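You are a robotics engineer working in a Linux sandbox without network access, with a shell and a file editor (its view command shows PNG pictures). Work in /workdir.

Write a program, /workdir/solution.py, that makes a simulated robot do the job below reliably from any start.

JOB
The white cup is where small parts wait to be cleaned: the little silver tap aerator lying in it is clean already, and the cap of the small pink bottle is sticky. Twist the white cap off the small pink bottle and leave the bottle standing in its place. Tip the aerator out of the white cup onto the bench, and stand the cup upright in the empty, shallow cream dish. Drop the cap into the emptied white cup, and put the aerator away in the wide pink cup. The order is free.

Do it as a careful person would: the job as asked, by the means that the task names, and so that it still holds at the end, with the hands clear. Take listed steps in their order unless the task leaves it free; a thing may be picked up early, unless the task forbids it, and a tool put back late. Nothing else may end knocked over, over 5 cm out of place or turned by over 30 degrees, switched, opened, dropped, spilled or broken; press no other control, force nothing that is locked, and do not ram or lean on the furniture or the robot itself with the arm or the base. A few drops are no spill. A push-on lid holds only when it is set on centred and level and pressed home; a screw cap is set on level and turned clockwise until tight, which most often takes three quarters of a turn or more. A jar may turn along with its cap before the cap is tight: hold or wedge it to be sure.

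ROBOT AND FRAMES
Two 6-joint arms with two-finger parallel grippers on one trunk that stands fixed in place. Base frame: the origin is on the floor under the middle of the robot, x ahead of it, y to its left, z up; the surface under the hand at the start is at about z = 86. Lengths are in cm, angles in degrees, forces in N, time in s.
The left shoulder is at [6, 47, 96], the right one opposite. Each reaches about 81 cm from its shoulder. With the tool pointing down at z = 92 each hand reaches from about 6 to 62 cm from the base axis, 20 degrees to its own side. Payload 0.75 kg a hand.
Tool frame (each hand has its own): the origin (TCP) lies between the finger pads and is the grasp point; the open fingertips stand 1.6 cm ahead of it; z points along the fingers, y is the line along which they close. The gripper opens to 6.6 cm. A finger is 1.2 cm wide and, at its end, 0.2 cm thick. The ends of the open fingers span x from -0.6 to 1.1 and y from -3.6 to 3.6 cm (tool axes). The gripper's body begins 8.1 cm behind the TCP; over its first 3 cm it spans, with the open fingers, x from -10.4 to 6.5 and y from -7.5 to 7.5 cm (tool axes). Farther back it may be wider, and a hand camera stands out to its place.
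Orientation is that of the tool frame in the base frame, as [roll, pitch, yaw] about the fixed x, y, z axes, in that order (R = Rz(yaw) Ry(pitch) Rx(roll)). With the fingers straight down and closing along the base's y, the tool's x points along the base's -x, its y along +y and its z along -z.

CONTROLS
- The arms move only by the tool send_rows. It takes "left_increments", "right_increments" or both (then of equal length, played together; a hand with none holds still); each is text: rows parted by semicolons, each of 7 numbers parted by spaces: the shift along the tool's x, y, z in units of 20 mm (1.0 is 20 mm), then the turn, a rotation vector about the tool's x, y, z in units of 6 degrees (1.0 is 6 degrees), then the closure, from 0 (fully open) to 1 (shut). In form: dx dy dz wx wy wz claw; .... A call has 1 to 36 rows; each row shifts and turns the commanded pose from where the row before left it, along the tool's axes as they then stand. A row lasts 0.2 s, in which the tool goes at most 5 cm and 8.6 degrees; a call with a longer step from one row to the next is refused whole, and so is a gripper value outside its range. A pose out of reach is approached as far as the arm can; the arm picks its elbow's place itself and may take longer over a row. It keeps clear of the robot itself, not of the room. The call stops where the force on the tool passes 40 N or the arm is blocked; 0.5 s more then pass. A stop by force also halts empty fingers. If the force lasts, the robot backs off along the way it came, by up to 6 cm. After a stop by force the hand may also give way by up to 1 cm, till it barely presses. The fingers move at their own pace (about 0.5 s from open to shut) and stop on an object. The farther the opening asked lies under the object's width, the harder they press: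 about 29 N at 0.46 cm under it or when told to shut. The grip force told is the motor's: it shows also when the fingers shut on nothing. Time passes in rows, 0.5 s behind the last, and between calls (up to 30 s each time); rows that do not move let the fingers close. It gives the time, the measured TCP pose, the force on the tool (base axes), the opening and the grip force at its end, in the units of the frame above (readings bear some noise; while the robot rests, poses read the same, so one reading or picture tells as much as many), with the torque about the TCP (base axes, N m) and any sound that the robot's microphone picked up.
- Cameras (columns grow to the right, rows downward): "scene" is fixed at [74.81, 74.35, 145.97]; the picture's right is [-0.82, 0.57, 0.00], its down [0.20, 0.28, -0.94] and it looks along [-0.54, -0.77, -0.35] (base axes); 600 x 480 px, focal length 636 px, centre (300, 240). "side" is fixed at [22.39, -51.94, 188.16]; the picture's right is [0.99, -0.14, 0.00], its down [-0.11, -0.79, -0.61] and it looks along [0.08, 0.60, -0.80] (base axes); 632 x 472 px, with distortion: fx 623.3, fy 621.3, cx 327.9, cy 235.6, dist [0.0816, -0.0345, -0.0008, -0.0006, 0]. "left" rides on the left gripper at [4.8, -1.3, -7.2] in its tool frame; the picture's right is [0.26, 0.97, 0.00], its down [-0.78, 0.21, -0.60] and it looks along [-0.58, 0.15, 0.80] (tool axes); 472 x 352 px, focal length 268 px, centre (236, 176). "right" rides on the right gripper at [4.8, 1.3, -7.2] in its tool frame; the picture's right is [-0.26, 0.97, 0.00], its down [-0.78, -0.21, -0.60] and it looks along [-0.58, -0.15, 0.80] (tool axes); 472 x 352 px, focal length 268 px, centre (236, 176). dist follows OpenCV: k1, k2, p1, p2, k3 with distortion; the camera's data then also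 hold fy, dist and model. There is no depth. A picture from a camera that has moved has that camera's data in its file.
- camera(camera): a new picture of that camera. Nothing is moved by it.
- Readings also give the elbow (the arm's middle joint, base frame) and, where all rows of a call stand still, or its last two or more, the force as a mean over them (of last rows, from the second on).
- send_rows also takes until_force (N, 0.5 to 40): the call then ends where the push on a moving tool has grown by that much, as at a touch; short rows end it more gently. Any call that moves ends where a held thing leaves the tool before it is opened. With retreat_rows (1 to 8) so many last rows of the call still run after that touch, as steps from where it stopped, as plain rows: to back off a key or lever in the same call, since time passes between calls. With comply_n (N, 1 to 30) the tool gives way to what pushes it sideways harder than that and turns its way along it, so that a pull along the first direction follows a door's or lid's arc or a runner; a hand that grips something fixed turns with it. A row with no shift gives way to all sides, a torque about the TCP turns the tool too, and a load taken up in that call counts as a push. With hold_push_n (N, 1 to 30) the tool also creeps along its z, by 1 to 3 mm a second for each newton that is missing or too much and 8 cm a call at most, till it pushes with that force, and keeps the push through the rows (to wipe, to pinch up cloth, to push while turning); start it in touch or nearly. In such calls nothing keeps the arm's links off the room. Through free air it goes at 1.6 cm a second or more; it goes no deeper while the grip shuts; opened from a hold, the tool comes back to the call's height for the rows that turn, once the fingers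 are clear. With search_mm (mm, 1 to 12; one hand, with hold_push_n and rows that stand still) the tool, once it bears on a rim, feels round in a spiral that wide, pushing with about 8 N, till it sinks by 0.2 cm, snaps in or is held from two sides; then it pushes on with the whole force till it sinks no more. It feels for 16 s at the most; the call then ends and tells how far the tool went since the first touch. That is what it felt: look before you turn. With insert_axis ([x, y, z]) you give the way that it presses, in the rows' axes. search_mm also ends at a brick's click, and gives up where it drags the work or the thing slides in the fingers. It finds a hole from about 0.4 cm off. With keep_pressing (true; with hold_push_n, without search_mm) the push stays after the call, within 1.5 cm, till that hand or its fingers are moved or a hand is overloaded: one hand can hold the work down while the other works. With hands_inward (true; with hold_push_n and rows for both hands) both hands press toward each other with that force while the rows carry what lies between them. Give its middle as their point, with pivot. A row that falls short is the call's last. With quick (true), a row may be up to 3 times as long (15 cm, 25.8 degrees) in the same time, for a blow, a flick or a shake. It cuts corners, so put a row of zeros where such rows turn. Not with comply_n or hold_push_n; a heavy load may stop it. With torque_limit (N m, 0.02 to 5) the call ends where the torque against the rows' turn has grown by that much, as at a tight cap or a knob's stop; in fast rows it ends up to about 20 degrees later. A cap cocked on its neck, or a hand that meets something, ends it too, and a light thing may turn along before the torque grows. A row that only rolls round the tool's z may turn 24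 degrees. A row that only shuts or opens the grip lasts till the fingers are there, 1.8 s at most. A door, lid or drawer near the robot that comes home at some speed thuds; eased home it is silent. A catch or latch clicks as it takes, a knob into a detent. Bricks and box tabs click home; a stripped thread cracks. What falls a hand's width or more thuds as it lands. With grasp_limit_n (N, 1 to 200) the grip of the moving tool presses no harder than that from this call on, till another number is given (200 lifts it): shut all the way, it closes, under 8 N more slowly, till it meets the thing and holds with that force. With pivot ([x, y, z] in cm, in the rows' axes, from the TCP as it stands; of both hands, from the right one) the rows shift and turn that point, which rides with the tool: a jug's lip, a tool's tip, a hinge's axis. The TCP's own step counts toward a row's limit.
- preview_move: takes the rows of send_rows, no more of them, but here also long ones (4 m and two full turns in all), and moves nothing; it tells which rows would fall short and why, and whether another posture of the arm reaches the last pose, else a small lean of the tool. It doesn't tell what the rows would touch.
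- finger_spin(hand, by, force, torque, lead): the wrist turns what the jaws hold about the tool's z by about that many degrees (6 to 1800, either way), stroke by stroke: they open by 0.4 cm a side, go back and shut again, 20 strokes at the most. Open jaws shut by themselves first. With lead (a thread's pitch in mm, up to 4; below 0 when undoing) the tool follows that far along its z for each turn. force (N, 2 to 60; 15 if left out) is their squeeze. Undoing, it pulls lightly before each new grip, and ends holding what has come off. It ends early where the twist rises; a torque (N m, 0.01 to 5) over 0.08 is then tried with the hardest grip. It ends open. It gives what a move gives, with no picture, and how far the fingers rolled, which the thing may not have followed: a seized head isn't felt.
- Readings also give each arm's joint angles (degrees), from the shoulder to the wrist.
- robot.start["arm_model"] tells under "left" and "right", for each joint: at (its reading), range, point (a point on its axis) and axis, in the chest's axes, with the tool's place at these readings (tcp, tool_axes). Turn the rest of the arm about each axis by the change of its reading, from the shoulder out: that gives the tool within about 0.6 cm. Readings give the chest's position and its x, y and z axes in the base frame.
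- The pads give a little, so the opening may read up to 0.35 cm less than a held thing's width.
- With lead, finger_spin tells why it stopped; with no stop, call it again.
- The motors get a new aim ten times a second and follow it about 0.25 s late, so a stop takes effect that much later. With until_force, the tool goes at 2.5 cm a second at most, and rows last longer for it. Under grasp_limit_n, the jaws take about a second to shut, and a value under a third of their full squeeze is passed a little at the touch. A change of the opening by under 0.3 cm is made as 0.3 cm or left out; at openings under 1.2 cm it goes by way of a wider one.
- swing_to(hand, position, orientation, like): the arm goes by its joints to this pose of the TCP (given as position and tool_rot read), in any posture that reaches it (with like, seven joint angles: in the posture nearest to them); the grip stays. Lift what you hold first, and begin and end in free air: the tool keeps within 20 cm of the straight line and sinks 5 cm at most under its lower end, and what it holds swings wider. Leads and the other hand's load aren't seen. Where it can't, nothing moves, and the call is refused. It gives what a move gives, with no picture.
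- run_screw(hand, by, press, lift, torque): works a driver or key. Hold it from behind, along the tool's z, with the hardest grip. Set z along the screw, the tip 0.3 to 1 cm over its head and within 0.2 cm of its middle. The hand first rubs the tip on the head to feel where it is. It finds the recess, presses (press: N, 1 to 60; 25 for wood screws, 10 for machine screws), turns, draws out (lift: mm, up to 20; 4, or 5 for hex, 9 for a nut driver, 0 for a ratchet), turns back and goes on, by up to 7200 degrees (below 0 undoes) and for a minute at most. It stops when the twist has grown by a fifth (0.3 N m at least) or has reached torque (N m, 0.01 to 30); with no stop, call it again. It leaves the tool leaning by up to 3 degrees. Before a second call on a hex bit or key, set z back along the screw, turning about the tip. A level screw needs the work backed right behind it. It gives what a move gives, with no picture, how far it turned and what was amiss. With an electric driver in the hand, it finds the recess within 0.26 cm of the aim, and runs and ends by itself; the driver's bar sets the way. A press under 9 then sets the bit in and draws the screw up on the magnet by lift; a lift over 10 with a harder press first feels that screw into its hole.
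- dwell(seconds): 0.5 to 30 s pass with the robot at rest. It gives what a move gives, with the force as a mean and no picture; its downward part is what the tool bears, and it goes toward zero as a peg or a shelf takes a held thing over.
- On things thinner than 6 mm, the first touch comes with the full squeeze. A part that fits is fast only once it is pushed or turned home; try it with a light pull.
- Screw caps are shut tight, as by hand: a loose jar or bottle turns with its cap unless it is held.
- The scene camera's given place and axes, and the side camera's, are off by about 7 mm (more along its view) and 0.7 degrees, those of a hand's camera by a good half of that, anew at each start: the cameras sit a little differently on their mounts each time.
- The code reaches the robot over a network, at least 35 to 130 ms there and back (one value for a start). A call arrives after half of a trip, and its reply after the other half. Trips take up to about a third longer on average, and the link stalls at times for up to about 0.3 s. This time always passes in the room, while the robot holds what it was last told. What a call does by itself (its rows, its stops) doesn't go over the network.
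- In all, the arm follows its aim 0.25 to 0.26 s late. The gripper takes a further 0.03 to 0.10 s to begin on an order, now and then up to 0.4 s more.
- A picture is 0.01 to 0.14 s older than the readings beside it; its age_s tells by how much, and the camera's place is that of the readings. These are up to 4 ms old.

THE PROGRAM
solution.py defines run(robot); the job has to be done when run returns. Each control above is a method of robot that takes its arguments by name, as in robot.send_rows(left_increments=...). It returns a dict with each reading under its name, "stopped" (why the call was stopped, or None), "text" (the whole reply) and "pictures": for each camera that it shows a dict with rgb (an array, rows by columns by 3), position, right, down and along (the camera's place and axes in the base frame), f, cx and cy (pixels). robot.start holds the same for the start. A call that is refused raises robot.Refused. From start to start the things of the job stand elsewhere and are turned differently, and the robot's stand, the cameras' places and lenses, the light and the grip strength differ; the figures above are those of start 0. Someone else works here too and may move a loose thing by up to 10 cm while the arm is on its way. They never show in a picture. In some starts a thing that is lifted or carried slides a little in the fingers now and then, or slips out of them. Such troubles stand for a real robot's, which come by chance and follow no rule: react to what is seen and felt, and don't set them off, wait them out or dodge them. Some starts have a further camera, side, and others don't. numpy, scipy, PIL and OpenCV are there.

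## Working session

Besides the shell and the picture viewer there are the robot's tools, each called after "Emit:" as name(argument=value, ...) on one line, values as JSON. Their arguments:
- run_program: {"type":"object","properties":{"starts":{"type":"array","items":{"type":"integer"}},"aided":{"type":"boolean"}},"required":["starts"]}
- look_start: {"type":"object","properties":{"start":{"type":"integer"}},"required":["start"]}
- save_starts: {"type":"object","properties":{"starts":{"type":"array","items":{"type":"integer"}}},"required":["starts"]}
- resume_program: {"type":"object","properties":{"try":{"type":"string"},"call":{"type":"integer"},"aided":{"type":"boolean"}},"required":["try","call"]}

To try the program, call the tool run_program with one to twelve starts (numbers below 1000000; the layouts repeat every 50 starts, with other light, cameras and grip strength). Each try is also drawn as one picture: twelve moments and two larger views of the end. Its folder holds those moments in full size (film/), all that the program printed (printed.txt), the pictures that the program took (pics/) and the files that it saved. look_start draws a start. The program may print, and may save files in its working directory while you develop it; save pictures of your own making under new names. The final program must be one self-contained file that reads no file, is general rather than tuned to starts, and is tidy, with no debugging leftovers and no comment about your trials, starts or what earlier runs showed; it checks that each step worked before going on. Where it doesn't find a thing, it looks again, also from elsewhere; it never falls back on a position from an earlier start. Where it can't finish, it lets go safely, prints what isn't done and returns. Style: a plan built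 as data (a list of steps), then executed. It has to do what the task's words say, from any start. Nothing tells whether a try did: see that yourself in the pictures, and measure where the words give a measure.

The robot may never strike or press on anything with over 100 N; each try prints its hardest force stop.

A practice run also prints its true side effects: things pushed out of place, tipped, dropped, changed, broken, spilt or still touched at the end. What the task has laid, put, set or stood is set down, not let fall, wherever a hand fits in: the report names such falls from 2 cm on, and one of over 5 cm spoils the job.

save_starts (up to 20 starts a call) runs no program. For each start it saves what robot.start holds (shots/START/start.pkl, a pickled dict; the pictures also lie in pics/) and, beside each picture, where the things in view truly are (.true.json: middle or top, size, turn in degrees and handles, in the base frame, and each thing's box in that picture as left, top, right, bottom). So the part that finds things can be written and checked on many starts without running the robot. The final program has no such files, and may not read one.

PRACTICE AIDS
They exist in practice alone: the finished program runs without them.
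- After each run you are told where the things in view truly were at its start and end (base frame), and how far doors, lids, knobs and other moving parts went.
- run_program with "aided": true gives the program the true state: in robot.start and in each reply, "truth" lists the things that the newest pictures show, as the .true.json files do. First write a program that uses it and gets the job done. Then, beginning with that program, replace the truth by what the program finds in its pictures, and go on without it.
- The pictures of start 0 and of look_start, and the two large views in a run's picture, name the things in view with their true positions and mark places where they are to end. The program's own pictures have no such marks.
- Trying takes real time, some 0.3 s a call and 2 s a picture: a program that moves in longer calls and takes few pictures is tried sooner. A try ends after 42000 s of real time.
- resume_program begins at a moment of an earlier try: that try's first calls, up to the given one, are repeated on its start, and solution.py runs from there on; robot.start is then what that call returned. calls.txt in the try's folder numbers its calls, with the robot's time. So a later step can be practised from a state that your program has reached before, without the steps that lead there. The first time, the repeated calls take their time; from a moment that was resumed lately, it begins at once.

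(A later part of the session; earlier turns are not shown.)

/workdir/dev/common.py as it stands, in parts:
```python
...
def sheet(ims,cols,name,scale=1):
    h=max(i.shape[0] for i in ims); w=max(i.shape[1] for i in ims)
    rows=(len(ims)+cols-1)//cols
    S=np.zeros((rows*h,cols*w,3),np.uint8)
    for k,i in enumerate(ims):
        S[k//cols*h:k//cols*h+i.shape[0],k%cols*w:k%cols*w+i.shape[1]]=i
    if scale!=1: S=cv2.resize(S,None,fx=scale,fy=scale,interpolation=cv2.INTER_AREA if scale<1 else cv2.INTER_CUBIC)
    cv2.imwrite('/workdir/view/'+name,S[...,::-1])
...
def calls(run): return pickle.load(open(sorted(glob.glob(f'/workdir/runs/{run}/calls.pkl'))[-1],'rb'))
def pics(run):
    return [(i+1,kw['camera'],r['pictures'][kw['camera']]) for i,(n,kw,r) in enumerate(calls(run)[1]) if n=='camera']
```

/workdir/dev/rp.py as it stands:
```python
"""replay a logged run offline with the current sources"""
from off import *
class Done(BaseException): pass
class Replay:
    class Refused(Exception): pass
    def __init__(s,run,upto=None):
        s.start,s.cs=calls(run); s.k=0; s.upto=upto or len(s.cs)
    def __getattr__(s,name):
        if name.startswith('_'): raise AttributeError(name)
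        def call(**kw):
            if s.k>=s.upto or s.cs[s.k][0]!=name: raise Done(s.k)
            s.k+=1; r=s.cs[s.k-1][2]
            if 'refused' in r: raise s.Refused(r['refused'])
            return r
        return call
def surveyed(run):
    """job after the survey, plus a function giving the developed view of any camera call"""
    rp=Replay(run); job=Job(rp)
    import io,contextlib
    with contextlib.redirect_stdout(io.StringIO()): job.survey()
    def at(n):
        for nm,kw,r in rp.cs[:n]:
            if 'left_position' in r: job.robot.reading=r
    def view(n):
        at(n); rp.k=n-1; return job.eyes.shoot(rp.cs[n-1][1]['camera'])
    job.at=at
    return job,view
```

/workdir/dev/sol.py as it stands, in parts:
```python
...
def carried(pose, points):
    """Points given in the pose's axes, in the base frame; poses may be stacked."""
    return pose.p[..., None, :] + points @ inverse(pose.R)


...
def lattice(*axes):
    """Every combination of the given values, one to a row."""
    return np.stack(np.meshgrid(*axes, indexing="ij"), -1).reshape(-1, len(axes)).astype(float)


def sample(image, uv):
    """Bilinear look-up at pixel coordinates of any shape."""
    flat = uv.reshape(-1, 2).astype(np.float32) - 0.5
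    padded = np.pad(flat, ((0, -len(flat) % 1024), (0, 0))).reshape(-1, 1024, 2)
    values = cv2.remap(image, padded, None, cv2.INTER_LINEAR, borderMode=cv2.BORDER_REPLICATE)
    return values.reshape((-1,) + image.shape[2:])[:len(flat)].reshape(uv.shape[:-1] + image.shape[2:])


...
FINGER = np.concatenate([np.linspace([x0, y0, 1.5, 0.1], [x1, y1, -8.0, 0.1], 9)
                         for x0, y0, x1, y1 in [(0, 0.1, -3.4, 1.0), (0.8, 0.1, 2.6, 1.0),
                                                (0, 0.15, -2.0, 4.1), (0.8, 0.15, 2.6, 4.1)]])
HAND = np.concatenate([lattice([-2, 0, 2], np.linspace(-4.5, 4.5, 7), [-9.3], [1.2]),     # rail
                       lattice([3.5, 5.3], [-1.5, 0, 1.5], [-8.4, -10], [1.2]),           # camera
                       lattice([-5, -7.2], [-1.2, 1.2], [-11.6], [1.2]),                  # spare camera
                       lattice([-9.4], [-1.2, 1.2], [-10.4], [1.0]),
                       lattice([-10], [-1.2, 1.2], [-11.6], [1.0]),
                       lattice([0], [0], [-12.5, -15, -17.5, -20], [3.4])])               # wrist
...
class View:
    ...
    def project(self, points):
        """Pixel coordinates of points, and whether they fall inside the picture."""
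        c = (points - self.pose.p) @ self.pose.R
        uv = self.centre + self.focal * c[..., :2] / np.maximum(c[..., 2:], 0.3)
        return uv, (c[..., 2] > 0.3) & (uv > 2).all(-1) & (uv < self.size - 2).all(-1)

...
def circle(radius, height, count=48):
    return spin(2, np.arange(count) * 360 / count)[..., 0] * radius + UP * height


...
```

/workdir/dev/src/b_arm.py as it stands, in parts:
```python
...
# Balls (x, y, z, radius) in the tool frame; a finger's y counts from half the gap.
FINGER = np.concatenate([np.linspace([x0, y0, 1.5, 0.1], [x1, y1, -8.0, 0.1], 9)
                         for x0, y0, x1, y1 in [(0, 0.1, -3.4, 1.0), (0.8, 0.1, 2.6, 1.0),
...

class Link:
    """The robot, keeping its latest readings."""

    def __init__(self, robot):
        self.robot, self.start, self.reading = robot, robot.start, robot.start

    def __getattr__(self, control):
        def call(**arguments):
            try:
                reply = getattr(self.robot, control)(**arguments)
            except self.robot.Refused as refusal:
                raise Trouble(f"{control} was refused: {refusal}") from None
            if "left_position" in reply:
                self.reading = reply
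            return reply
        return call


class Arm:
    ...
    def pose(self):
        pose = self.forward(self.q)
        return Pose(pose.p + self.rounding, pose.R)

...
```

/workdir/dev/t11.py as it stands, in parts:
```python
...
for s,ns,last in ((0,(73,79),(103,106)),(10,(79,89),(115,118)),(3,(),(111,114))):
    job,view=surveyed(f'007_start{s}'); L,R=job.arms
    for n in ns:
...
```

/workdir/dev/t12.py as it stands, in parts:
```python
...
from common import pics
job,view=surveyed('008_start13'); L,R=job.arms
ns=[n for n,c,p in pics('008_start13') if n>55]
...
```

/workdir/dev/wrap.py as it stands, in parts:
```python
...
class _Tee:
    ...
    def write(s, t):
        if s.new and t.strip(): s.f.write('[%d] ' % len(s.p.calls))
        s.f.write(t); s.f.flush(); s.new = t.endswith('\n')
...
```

View /workdir/view/a.png

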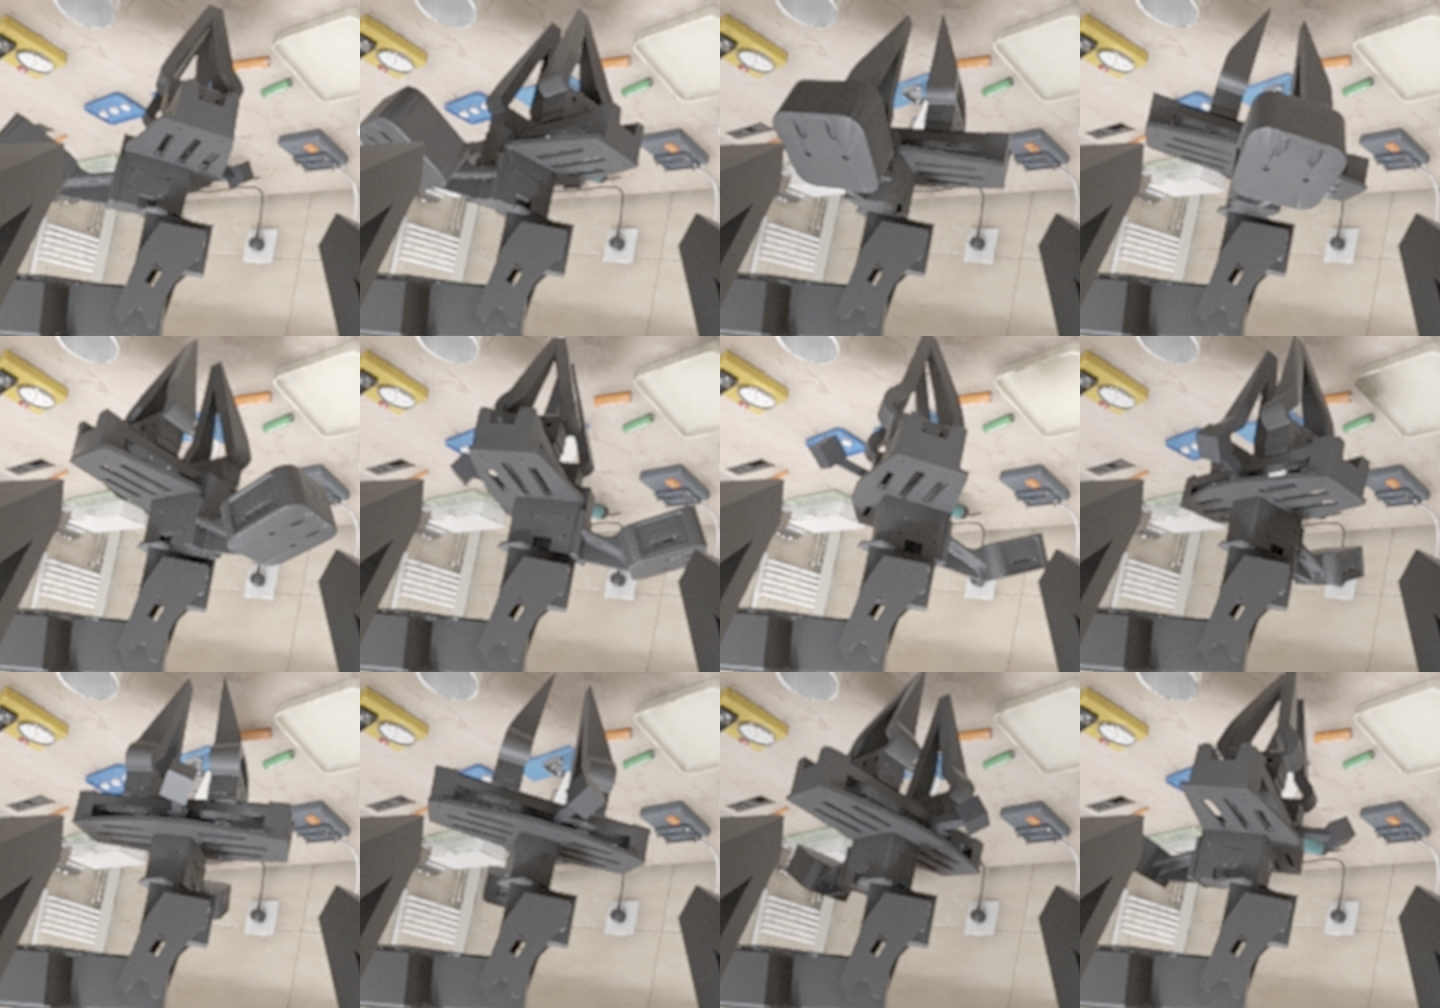

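```bash
cd /workdir/dev; python3 - <<'EOF'
from common import *
st,cs=calls('008_start13')
for k in (95,97,99):
    t=cs[k][2]['text']; print(t[t.index('chest axes'):][:600]); print({k:v for k,v in cs[k][2].items() if not k.startswith(('left','right','chest','text'))})
EOF
cat > t13.py <<'EOF'
from rp import *
from common import pics
job,view=surveyed('008_start13'); L,R=job.arms
ns=[n for n,c,p in pics('008_start13') if n>55]
vs=[];ps=[]
for n in ns: vs.append(view(n)); ps.append(R.pose)
xs,ys,zs=np.arange(-13,9,.15),np.arange(-9,9,.15),np.arange(-17,3,.15)
P=lattice(xs,ys,zs); cnt=np.zeros(len(P)); 
for v,p in zip(vs,ps):
    g=v.rgb.astype(np.float32).mean(-1); uv,seen=v.project(carried(p,P))
    cnt+=seen&(sample(g,uv)>105)
S=(cnt<1).reshape(len(xs),len(ys),len(zs))
pickle.dump((xs,ys,zs,S),open('hull.pkl','wb'))
for z in np.arange(1.5,-15,-1):
    k=np.argmin(abs(zs-z)); s=S[:,:,k]
    lab,n=ndimage.label(s); out=[]
    for i,sl in enumerate(ndimage.find_objects(lab)):
        if (lab[sl]==i+1).sum()>4: out.append('x %.1f..%.1f y %.1f..%.1f'%(xs[sl[0].start],xs[sl[0].stop-1],ys[sl[1].start],ys[sl[1].stop-1]))
    print(z,out)
ims=[]
for z in (-3,-5,-7,-8,-9,-10,-11,-12):
    k=np.argmin(abs(zs-z)); im=np.repeat((S[:,:,k]*200).astype(np.uint8)[...,None],3,2); im=cv2.resize(im,None,fx=2.5,fy=2.5,interpolation=cv2.INTER_NEAREST)
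    f=FINGER+[0,R.width/2,0,0]
    for b in np.concatenate([f,f*[1,-1,1,1],HAND]):
        r2=b[3]**2-(b[2]-z)**2
        if b[3]<.5 and abs(b[2]-z)<.6: r2=.01
        if r2>0: cv2.circle(im,(int((b[1]+9)/.06),int((b[0]+13)/.06)),max(1,int(r2**.5/.06)),(255,0,0),1)
    cv2.putText(im,str(z),(5,20),0,.6,(255,255,0)); ims.append(im)
sheet(ims,4,'a.png')
EOF
python3 t13.py
```

```text
chest axes: [[1.0, 0.0, 0.0], [0.0, 1.0, 0.0], [0.0, 0.0, 1.0]]
fingers rolled: 0.0
strokes: 0
stopped: the jaws are shut, and hold nothing
{'stopped': 'the jaws are shut, and hold nothing', 'clock': 164.1, 'fingers rolled': 0.0, 'strokes': 0, 'truth': [{'name': 'mini rose water bottle', 'centre': [40.0, -5.0, 90.0], 'size': [3.0, 2.9, 8.0], 'yaw': -90.0, 'tilt': 0, 'foot_top_z': [86.0, 94.0]}, {'name': 'rinsing cup', 'centre': [34.3, -30.2, 89.5], 'size': [6.0, 6.0, 7.0], 'yaw': 156.0, 'tilt': 0, 'foot_top_z': [86.0, 93.0]}, {'name': 'care bench front strip', 'top': [38.0, 7.0, 86.0], 'size': [212.0, 24.0], 'yaw': -90.0}, {'name': 'trinket dish', 'centre': [60.0, -18.5, 86.8], 'size': [14.0, 10.0, 1.6], 'yaw': 179.0, 'tilt': 0, 'foot_top_z': [86.0, 87.6]}, {'name': 'mini rose water bottle cap', 'centre': [40.0, -5.0, 93.7], 'size': [2.2, 2.2, 1.5], 'yaw': -90.0, 'tilt': 0, 'foot_top_z': [92.9, 94.4]}, {'name': 'tap aerator', 'centre': [34.3, -30.2, 87.1], 'size': [2.4, 2.3, 1.4], 'yaw': 156.0, 'tilt': 0, 'foot_top_z': [86.4, 87.8]}, {'name': 'mixing cup', 'centre': [37.1, 20.9, 89.0], 'size': [8.0, 8.0, 6.0], 'yaw': 8.0, 'tilt': 0, 'foot_top_z': [86.0, 92.0]}, {'name': 'rechargeable battery', 'centre': [56.0, -28.0, 86.7], 'size': [5.0, 1.3, 1.3], 'yaw': -105.0, 'tilt': 0, 'foot_top_z': [86.0, 87.3]}, {'name': 'tooth mug', 'centre': [58.0, -2.0, 90.8], 'size': [6.8, 6.8, 9.5], 'yaw': -90.0,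 'tilt': 0, 'foot_top_z': [86.0, 95.5]}, {'name': 'tablet crusher lever', 'centre': [58.0, -37.6, 94.8], 'handles': [[58.0, -39.4, 100.3]], 'moves': 'turns', 'axis': [1.0, 0.0, 0.0], 'pivot': [58.0, -35.6, 89.6], 'now': -70.0, 'shut_open': [-70.0, 8.0]}, {'name': 'rechargeable battery', 'centre': [62.0, -28.0, 86.7], 'size': [5.0, 1.3, 1.3], 'yaw': -80.0, 'tilt': 0, 'foot_top_z': [86.0, 87.3]}, {'name': 'electric toothbrush', 'centre': [58.0, 8.0, 96.9], 'size': [3.1, 3.1, 21.8], 'yaw': -90.0, 'tilt': 0, 'foot_top_z': [86.0, 107.8]}, {'name': 'tablet crusher', 'centre': [58.0, -41.0, 87.6], 'size': [5.0, 12.0, 3.2], 'yaw': 0.0, 'tilt': 0, 'foot_top_z': [86.0, 89.2]}, {'name': 'cordless water flosser dial', 'centre': [71.3, -17.0, 88.0], 'handles': [[71.3, -17.0, 88.0]], 'moves': 'turns', 'axis': [1.0, 0.0, 0.0], 'pivot': [72.0, -17.0, 88.0], 'now': 0.0, 'shut_open': [0.0, 120.0]}, {'name': 'battery tester', 'centre': [38.2, -55.0, 87.8], 'size': [9.0, 9.5, 3.6], 'yaw': -90.0, 'tilt': 0, 'foot_top_z': [86.0, 89.6]}, {'name': 'cordless water flosser', 'centre': [77.0, -17.0, 95.2], 'size': [8.0, 12.0, 18.4], 'yaw': -90.0, 'tilt': 0, 'foot_top_z': [86.0, 104.4]}], 'pictures': {}}
chest axes: [[1.0, 0.0, 0.0], [0.0, 1.0, 0.0], [0.0, 0.0, 1.0]]
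fingers rolled: 0.0
strokes: 0
stopped: the jaws are shut, and hold nothing
{'stopped': 'the jaws are shut, and hold nothing', 'clock': 168.8, 'fingers rolled': 0.0, 'strokes': 0, 'truth': [{'name': 'mini rose water bottle', 'centre': [40.0, -5.0, 90.0], 'size': [3.0, 2.9, 8.0], 'yaw': -90.0, 'tilt': 0, 'foot_top_z': [86.0, 94.0]}, {'name': 'rinsing cup', 'centre': [34.3, -30.2, 89.5], 'size': [6.0, 6.0, 7.0], 'yaw': 156.0, 'tilt': 0, 'foot_top_z': [86.0, 93.0]}, {'name': 'care bench front strip', 'top': [38.0, 7.0, 86.0], 'size': [212.0, 24.0], 'yaw': -90.0}, {'name': 'trinket dish', 'centre': [60.0, -18.5, 86.8], 'size': [14.0, 10.0, 1.6], 'yaw': 179.0, 'tilt': 0, 'foot_top_z': [86.0, 87.6]}, {'name': 'mini rose water bottle cap', 'centre': [40.0, -5.0, 93.7], 'size': [2.2, 2.2, 1.5], 'yaw': -90.0, 'tilt': 0, 'foot_top_z': [92.9, 94.4]}, {'name': 'tap aerator', 'centre': [34.3, -30.2, 87.1], 'size': [2.4, 2.3, 1.4], 'yaw': 156.0, 'tilt': 0, 'foot_top_z': [86.4, 87.8]}, {'name': 'mixing cup', 'centre': [37.1, 20.9, 89.0], 'size': [8.0, 8.0, 6.0], 'yaw': 8.0, 'tilt': 0, 'foot_top_z': [86.0, 92.0]}, {'name': 'rechargeable battery', 'centre': [56.0, -28.0, 86.7], 'size': [5.0, 1.3, 1.3], 'yaw': -105.0, 'tilt': 0, 'foot_top_z': [86.0, 87.3]}, {'name': 'tooth mug', 'centre': [58.0, -2.0, 90.8], 'size': [6.8, 6.8, 9.5], 'yaw': -90.0, 'tilt': 0, 'foot_top_z': [86.0, 95.5]}, {'name': 'tablet crusher lever', 'centre': [58.0, -37.6, 94.8], 'handles': [[58.0, -39.4, 100.3]], 'moves': 'turns', 'axis': [1.0, 0.0, 0.0], 'pivot': [58.0, -35.6, 89.6], 'now': -70.0, 'shut_open': [-70.0, 8.0]}, {'name': 'rechargeable battery', 'centre': [62.0, -28.0, 86.7], 'size': [5.0, 1.3, 1.3], 'yaw': -80.0, 'tilt': 0, 'foot_top_z': [86.0, 87.3]}, {'name': 'electric toothbrush', 'centre': [58.0, 8.0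, 96.9], 'size': [3.1, 3.1, 21.8], 'yaw': -90.0, 'tilt': 0, 'foot_top_z': [86.0, 107.8]}, {'name': 'tablet crusher', 'centre': [58.0, -41.0, 87.6], 'size': [5.0, 12.0, 3.2], 'yaw': 0.0, 'tilt': 0, 'foot_top_z': [86.0, 89.2]}, {'name': 'cordless water flosser dial', 'centre': [71.3, -17.0, 88.0], 'handles': [[71.3, -17.0, 88.0]], 'moves': 'turns', 'axis': [1.0, 0.0, 0.0], 'pivot': [72.0, -17.0, 88.0], 'now': 0.0, 'shut_open': [0.0, 120.0]}, {'name': 'battery tester', 'centre': [38.2, -55.0, 87.8], 'size': [9.0, 9.5, 3.6], 'yaw': -90.0, 'tilt': 0, 'foot_top_z': [86.0, 89.6]}, {'name': 'cordless water flosser', 'centre': [77.0, -17.0, 95.2], 'size': [8.0, 12.0, 18.4], 'yaw': -90.0, 'tilt': 0, 'foot_top_z': [86.0, 104.4]}], 'pictures': {}}
chest axes: [[1.0, 0.0, 0.0], [0.0, 1.0, 0.0], [0.0, 0.0, 1.0]]
fingers rolled: 0.0
strokes: 0
stopped: the jaws are shut, and hold nothing
{'stopped': 'the jaws are shut, and hold nothing', 'clock': 173.9, 'fingers rolled': 0.0, 'strokes': 0, 'truth': [{'name': 'mini rose water bottle', 'centre': [40.0, -5.0, 90.0], 'size': [3.0, 2.9, 8.0], 'yaw': -90.0, 'tilt': 0, 'foot_top_z': [86.0, 94.0]}, {'name': 'rinsing cup', 'centre': [34.3, -30.2, 89.5], 'size': [6.0, 6.0, 7.0], 'yaw': 156.0, 'tilt': 0, 'foot_top_z': [86.0, 93.0]}, {'name': 'care bench front strip', 'top': [38.0, 7.0, 86.0], 'size': [212.0, 24.0], 'yaw': -90.0}, {'name': 'trinket dish', 'centre': [60.0, -18.5, 86.8], 'size': [14.0, 10.0, 1.6], 'yaw': 179.0, 'tilt': 0, 'foot_top_z': [86.0, 87.6]}, {'name': 'mini rose water bottle cap', 'centre': [40.0, -5.0, 93.7], 'size': [2.2, 2.2, 1.5], 'yaw': -90.0, 'tilt': 0, 'foot_top_z': [92.9, 94.4]}, {'name': 'tap aerator', 'centre': [34.3, -30.2, 87.1], 'size': [2.4, 2.3, 1.4], 'yaw': 156.0, 'tilt': 0, 'foot_top_z': [86.4, 87.8]}, {'name':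 'mixing cup', 'centre': [37.1, 20.9, 89.0], 'size': [8.0, 8.0, 6.0], 'yaw': 8.0, 'tilt': 0, 'foot_top_z': [86.0, 92.0]}, {'name': 'rechargeable battery', 'centre': [56.0, -28.0, 86.7], 'size': [5.0, 1.3, 1.3], 'yaw': -105.0, 'tilt': 0, 'foot_top_z': [86.0, 87.3]}, {'name': 'tooth mug', 'centre': [58.0, -2.0, 90.8], 'size': [6.8, 6.8, 9.5], 'yaw': -90.0, 'tilt': 0, 'foot_top_z': [86.0, 95.5]}, {'name': 'tablet crusher lever', 'centre': [58.0, -37.6, 94.8], 'handles': [[58.0, -39.4, 100.3]], 'moves': 'turns', 'axis': [1.0, 0.0, 0.0], 'pivot': [58.0, -35.6, 89.6], 'now': -70.0, 'shut_open': [-70.0, 8.0]}, {'name': 'rechargeable battery', 'centre': [62.0, -28.0, 86.7], 'size': [5.0, 1.3, 1.3], 'yaw': -80.0, 'tilt': 0, 'foot_top_z': [86.0, 87.3]}, {'name': 'electric toothbrush', 'centre': [58.0, 8.0, 96.9], 'size': [3.1, 3.1, 21.8], 'yaw': -90.0, 'tilt': 0, 'foot_top_z': [86.0, 107.8]}, {'name': 'tablet crusher', 'centre': [58.0, -41.0, 87.6], 'size': [5.0, 12.0, 3.2], 'yaw': 0.0, 'tilt': 0, 'foot_top_z': [86.0, 89.2]}, {'name': 'cordless water flosser dial', 'centre': [71.3, -17.0, 88.0], 'handles': [[71.3, -17.0, 88.0]], 'moves': 'turns', 'axis': [1.0, 0.0, 0.0], 'pivot': [72.0, -17.0, 88.0], 'now': 0.0, 'shut_open': [0.0, 120.0]}, {'name': 'battery tester', 'centre': [38.2, -55.0, 87.8], 'size': [9.0, 9.5, 3.6], 'yaw': -90.0, 'tilt': 0, 'foot_top_z': [86.0, 89.6]}, {'name': 'cordless water flosser', 'centre': [77.0, -17.0, 95.2], 'size': [8.0, 12.0, 18.4], 'yaw': -90.0, 'tilt': 0, 'foot_top_z': [86.0, 104.4]}], 'pictures': {}}
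1.5 ['x -0.2..0.8 y -1.6..-1.3', 'x -0.2..1.1 y 0.9..1.8']
0.5 ['x -0.5..1.0 y -2.1..-1.3', 'x -0.5..1.0 y 1.2..2.1']
-0.5 ['x -1.0..1.3 y -2.5..-1.5', 'x -0.8..0.1 y 1.4..2.4', 'x 0.4..1.1 y 1.4..2.4']
-1.5 ['x -1.3..-0.4 y -2.8..-1.6', 'x -1.3..-0.4 y 1.7..2.7', 'x -0.2..1.4 y -3.0..-1.6', 'x 0.7..1.4 y 1.7..2.7']
-2.5 ['x -1.9..-0.7 y 1.5..3.2', 'x -1.6..-0.4 y -3.3..-1.6', 'x -0.2..0.2 y -3.3..-2.8', 'x 0.5..1.6 y 1.7..3.0', 'x 0.7..2.0 y -3.1..-1.6']
-3.5 ['x -2.0..-1.7 y -3.4..-1.9', 'x -2.0..-0.8 y 2.0..3.3', 'x 0.7..2.0 y -3.4..-1.8', 'x 1.0..1.3 y 1.5..2.6', 'x 1.9..2.0 y 2.1..2.7']
-4.5 ['x -2.5..-1.0 y 2.0..3.5', 'x -2.3..-1.4 y -3.7..-2.5', 'x -0.5..-0.1 y -2.1..-1.8', 'x 1.3..2.8 y -3.6..-1.8', 'x 1.6..2.5 y 1.7..3.6']
-5.5 ['x -2.3..2.0 y -4.3..-1.9', 'x -1.9..1.9 y 1.8..4.4', 'x 2.6..2.6 y 2.7..3.6', 'x 2.8..3.1 y -2.8..-1.9']
-6.5 ['x -2.6..-2.5 y 0.2..0.6', 'x -2.3..1.9 y -4.6..-1.9', 'x -2.2..2.3 y 1.8..4.4', 'x -1.3..-0.7 y 0.3..0.8']
-7.5 ['x -2.8..3.8 y -7.5..7.5', 'x 4.6..5.9 y 0.5..2.3']
-8.5 ['x -3.5..3.7 y -7.6..7.5', 'x 5.3..5.8 y 0.5..0.8']
-9.5 ['x -3.7..2.9 y -7.5..7.4']
-10.5 ['x -11.0..-7.7 y -2.4..2.3', 'x -3.8..1.9 y -4.3..3.3']
-11.5 ['x -11.5..1.4 y -2.5..2.9', 'x -9.4..-8.6 y -4.3..-4.0']
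-12.5 ['x -9.8..1.1 y -2.5..3.2']
-13.5 ['x -7.4..-7.3 y -1.5..-0.9', 'x -7.3..-7.1 y 0.2..1.4', 'x -3.1..1.1 y -2.4..1.1']
-14.5 ['x -1.0..1.1 y -1.3..1.1']
```

View /workdir/view/a.png

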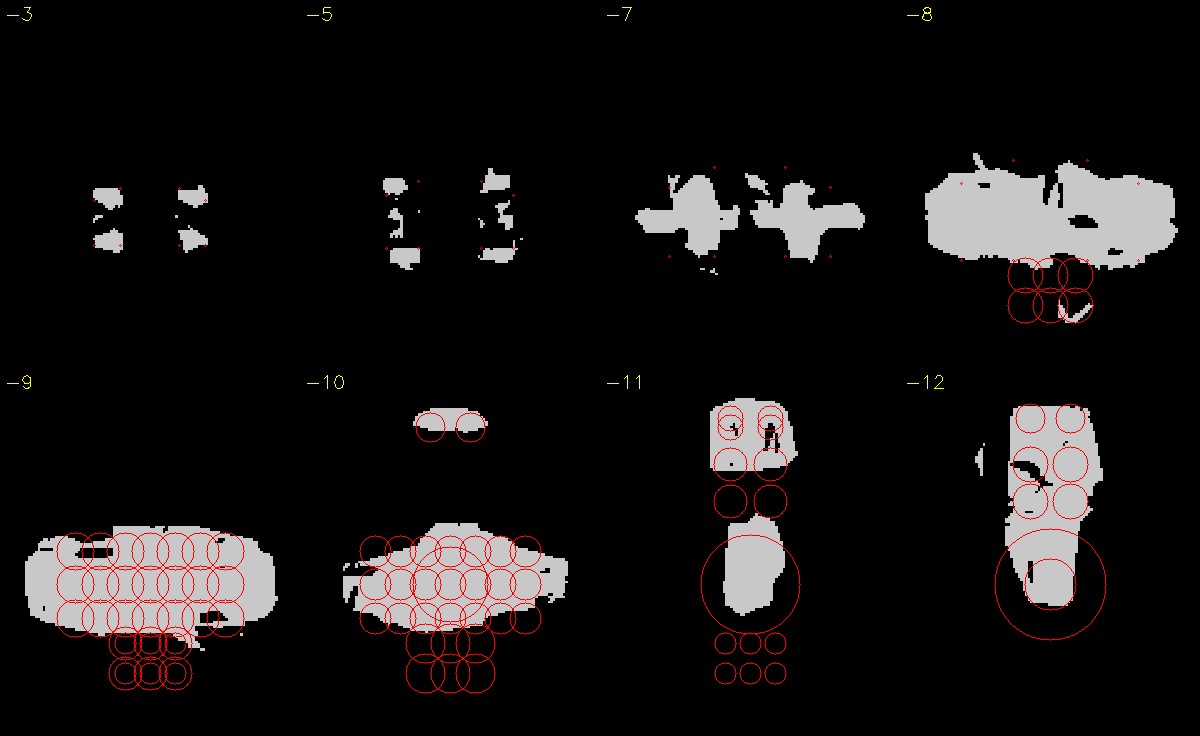

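```bash
cd /workdir/dev; python3 - <<'EOF'
import re
s=open('src/b_arm.py').read()
a=s.index('FINGER = np'); b=s.index('class Link')
s=s[:a]+'''FINGER = np.concatenate([np.linspace([x0, y0, 1.5, 0.1], [x1, y1, -7.0, 0.1], 12)
                         for x0, y0, x1, y1 in [(0, 0.1, -3.0, 0.6), (0.8, 0.1, 2.9, 0.6),
                                                (0, 0.3, -2.6, 3.6), (0.8, 0.3, 2.5, 3.6)]])
HAND = np.concatenate([lattice([-1.5, 0, 1.5], np.linspace(-6.4, 6.4, 9), [-8.5], [1.2]),     # rail
                       lattice([3.5, 5.3], [-1.4, 1.4], [-8], [1.2]),                         # camera
                       lattice([-4.4, -6.4, -8.4], [-1.2, 1.2], [-12.4], [1.2]),              # spare camera
                       lattice([-8.6, -10.2], [-1.2, 1.2], [-11], [1.2]),
                       lattice([0], [0], [-12.5, -15, -17.5, -20], [3.4])])                   # wrist


'''+s[b:]
open('src/b_arm.py','w').write(s)
EOF
cat > t14.py <<'EOF'
from rp import *
from common import pics
ims=[]
for s,ns in ((0,(81,83,89,90,91,103,106)),(10,(87,89,100,101,102,115,118)),(3,(85,87,97,98,99,111,114))):
    job,view=surveyed(f'007_start{s}'); st,cs=calls(f'007_start{s}')
    T=[t for c in cs for t in c[2].get('truth',[]) if t['name']=='tap aerator'][-1]; print(T)
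    for n in ns:
        v=view(n); uv,seen=v.project(np.array(T['centre'])); d=(T['centre']-v.pose.p)@v.pose.R[:,2]
        k=200/(7*v.focal/d); M=np.array([[k,0,100-k*(uv[0]-.5)],[0,k,100-k*(uv[1]-.5)]])
        im=cv2.warpAffine(v.rgb,M,(200,200),flags=cv2.INTER_CUBIC); cv2.putText(im,f'{n} {d:.0f}',(3,14),0,.5,(255,255,0)); ims.append(im)
sheet(ims,7,'a.png')
EOF
python3 t14.py
```

```text
{'name': 'tap aerator', 'centre': [24.7, -18.7, 86.7], 'size': [2.4, 2.3, 1.4], 'yaw': -52.0, 'tilt': 0, 'foot_top_z': [86.0, 87.4]}
{'name': 'tap aerator', 'centre': [36.5, -26.0, 86.7], 'size': [2.4, 2.3, 1.4], 'yaw': -95.0, 'tilt': 180, 'foot_top_z': [86.0, 87.4]}
{'name': 'tap aerator', 'centre': [26.9, -41.7, 87.1], 'size': [2.4, 2.3, 1.4], 'yaw': 53.0, 'tilt': 90, 'foot_top_z': [85.6, 88.6]}
```

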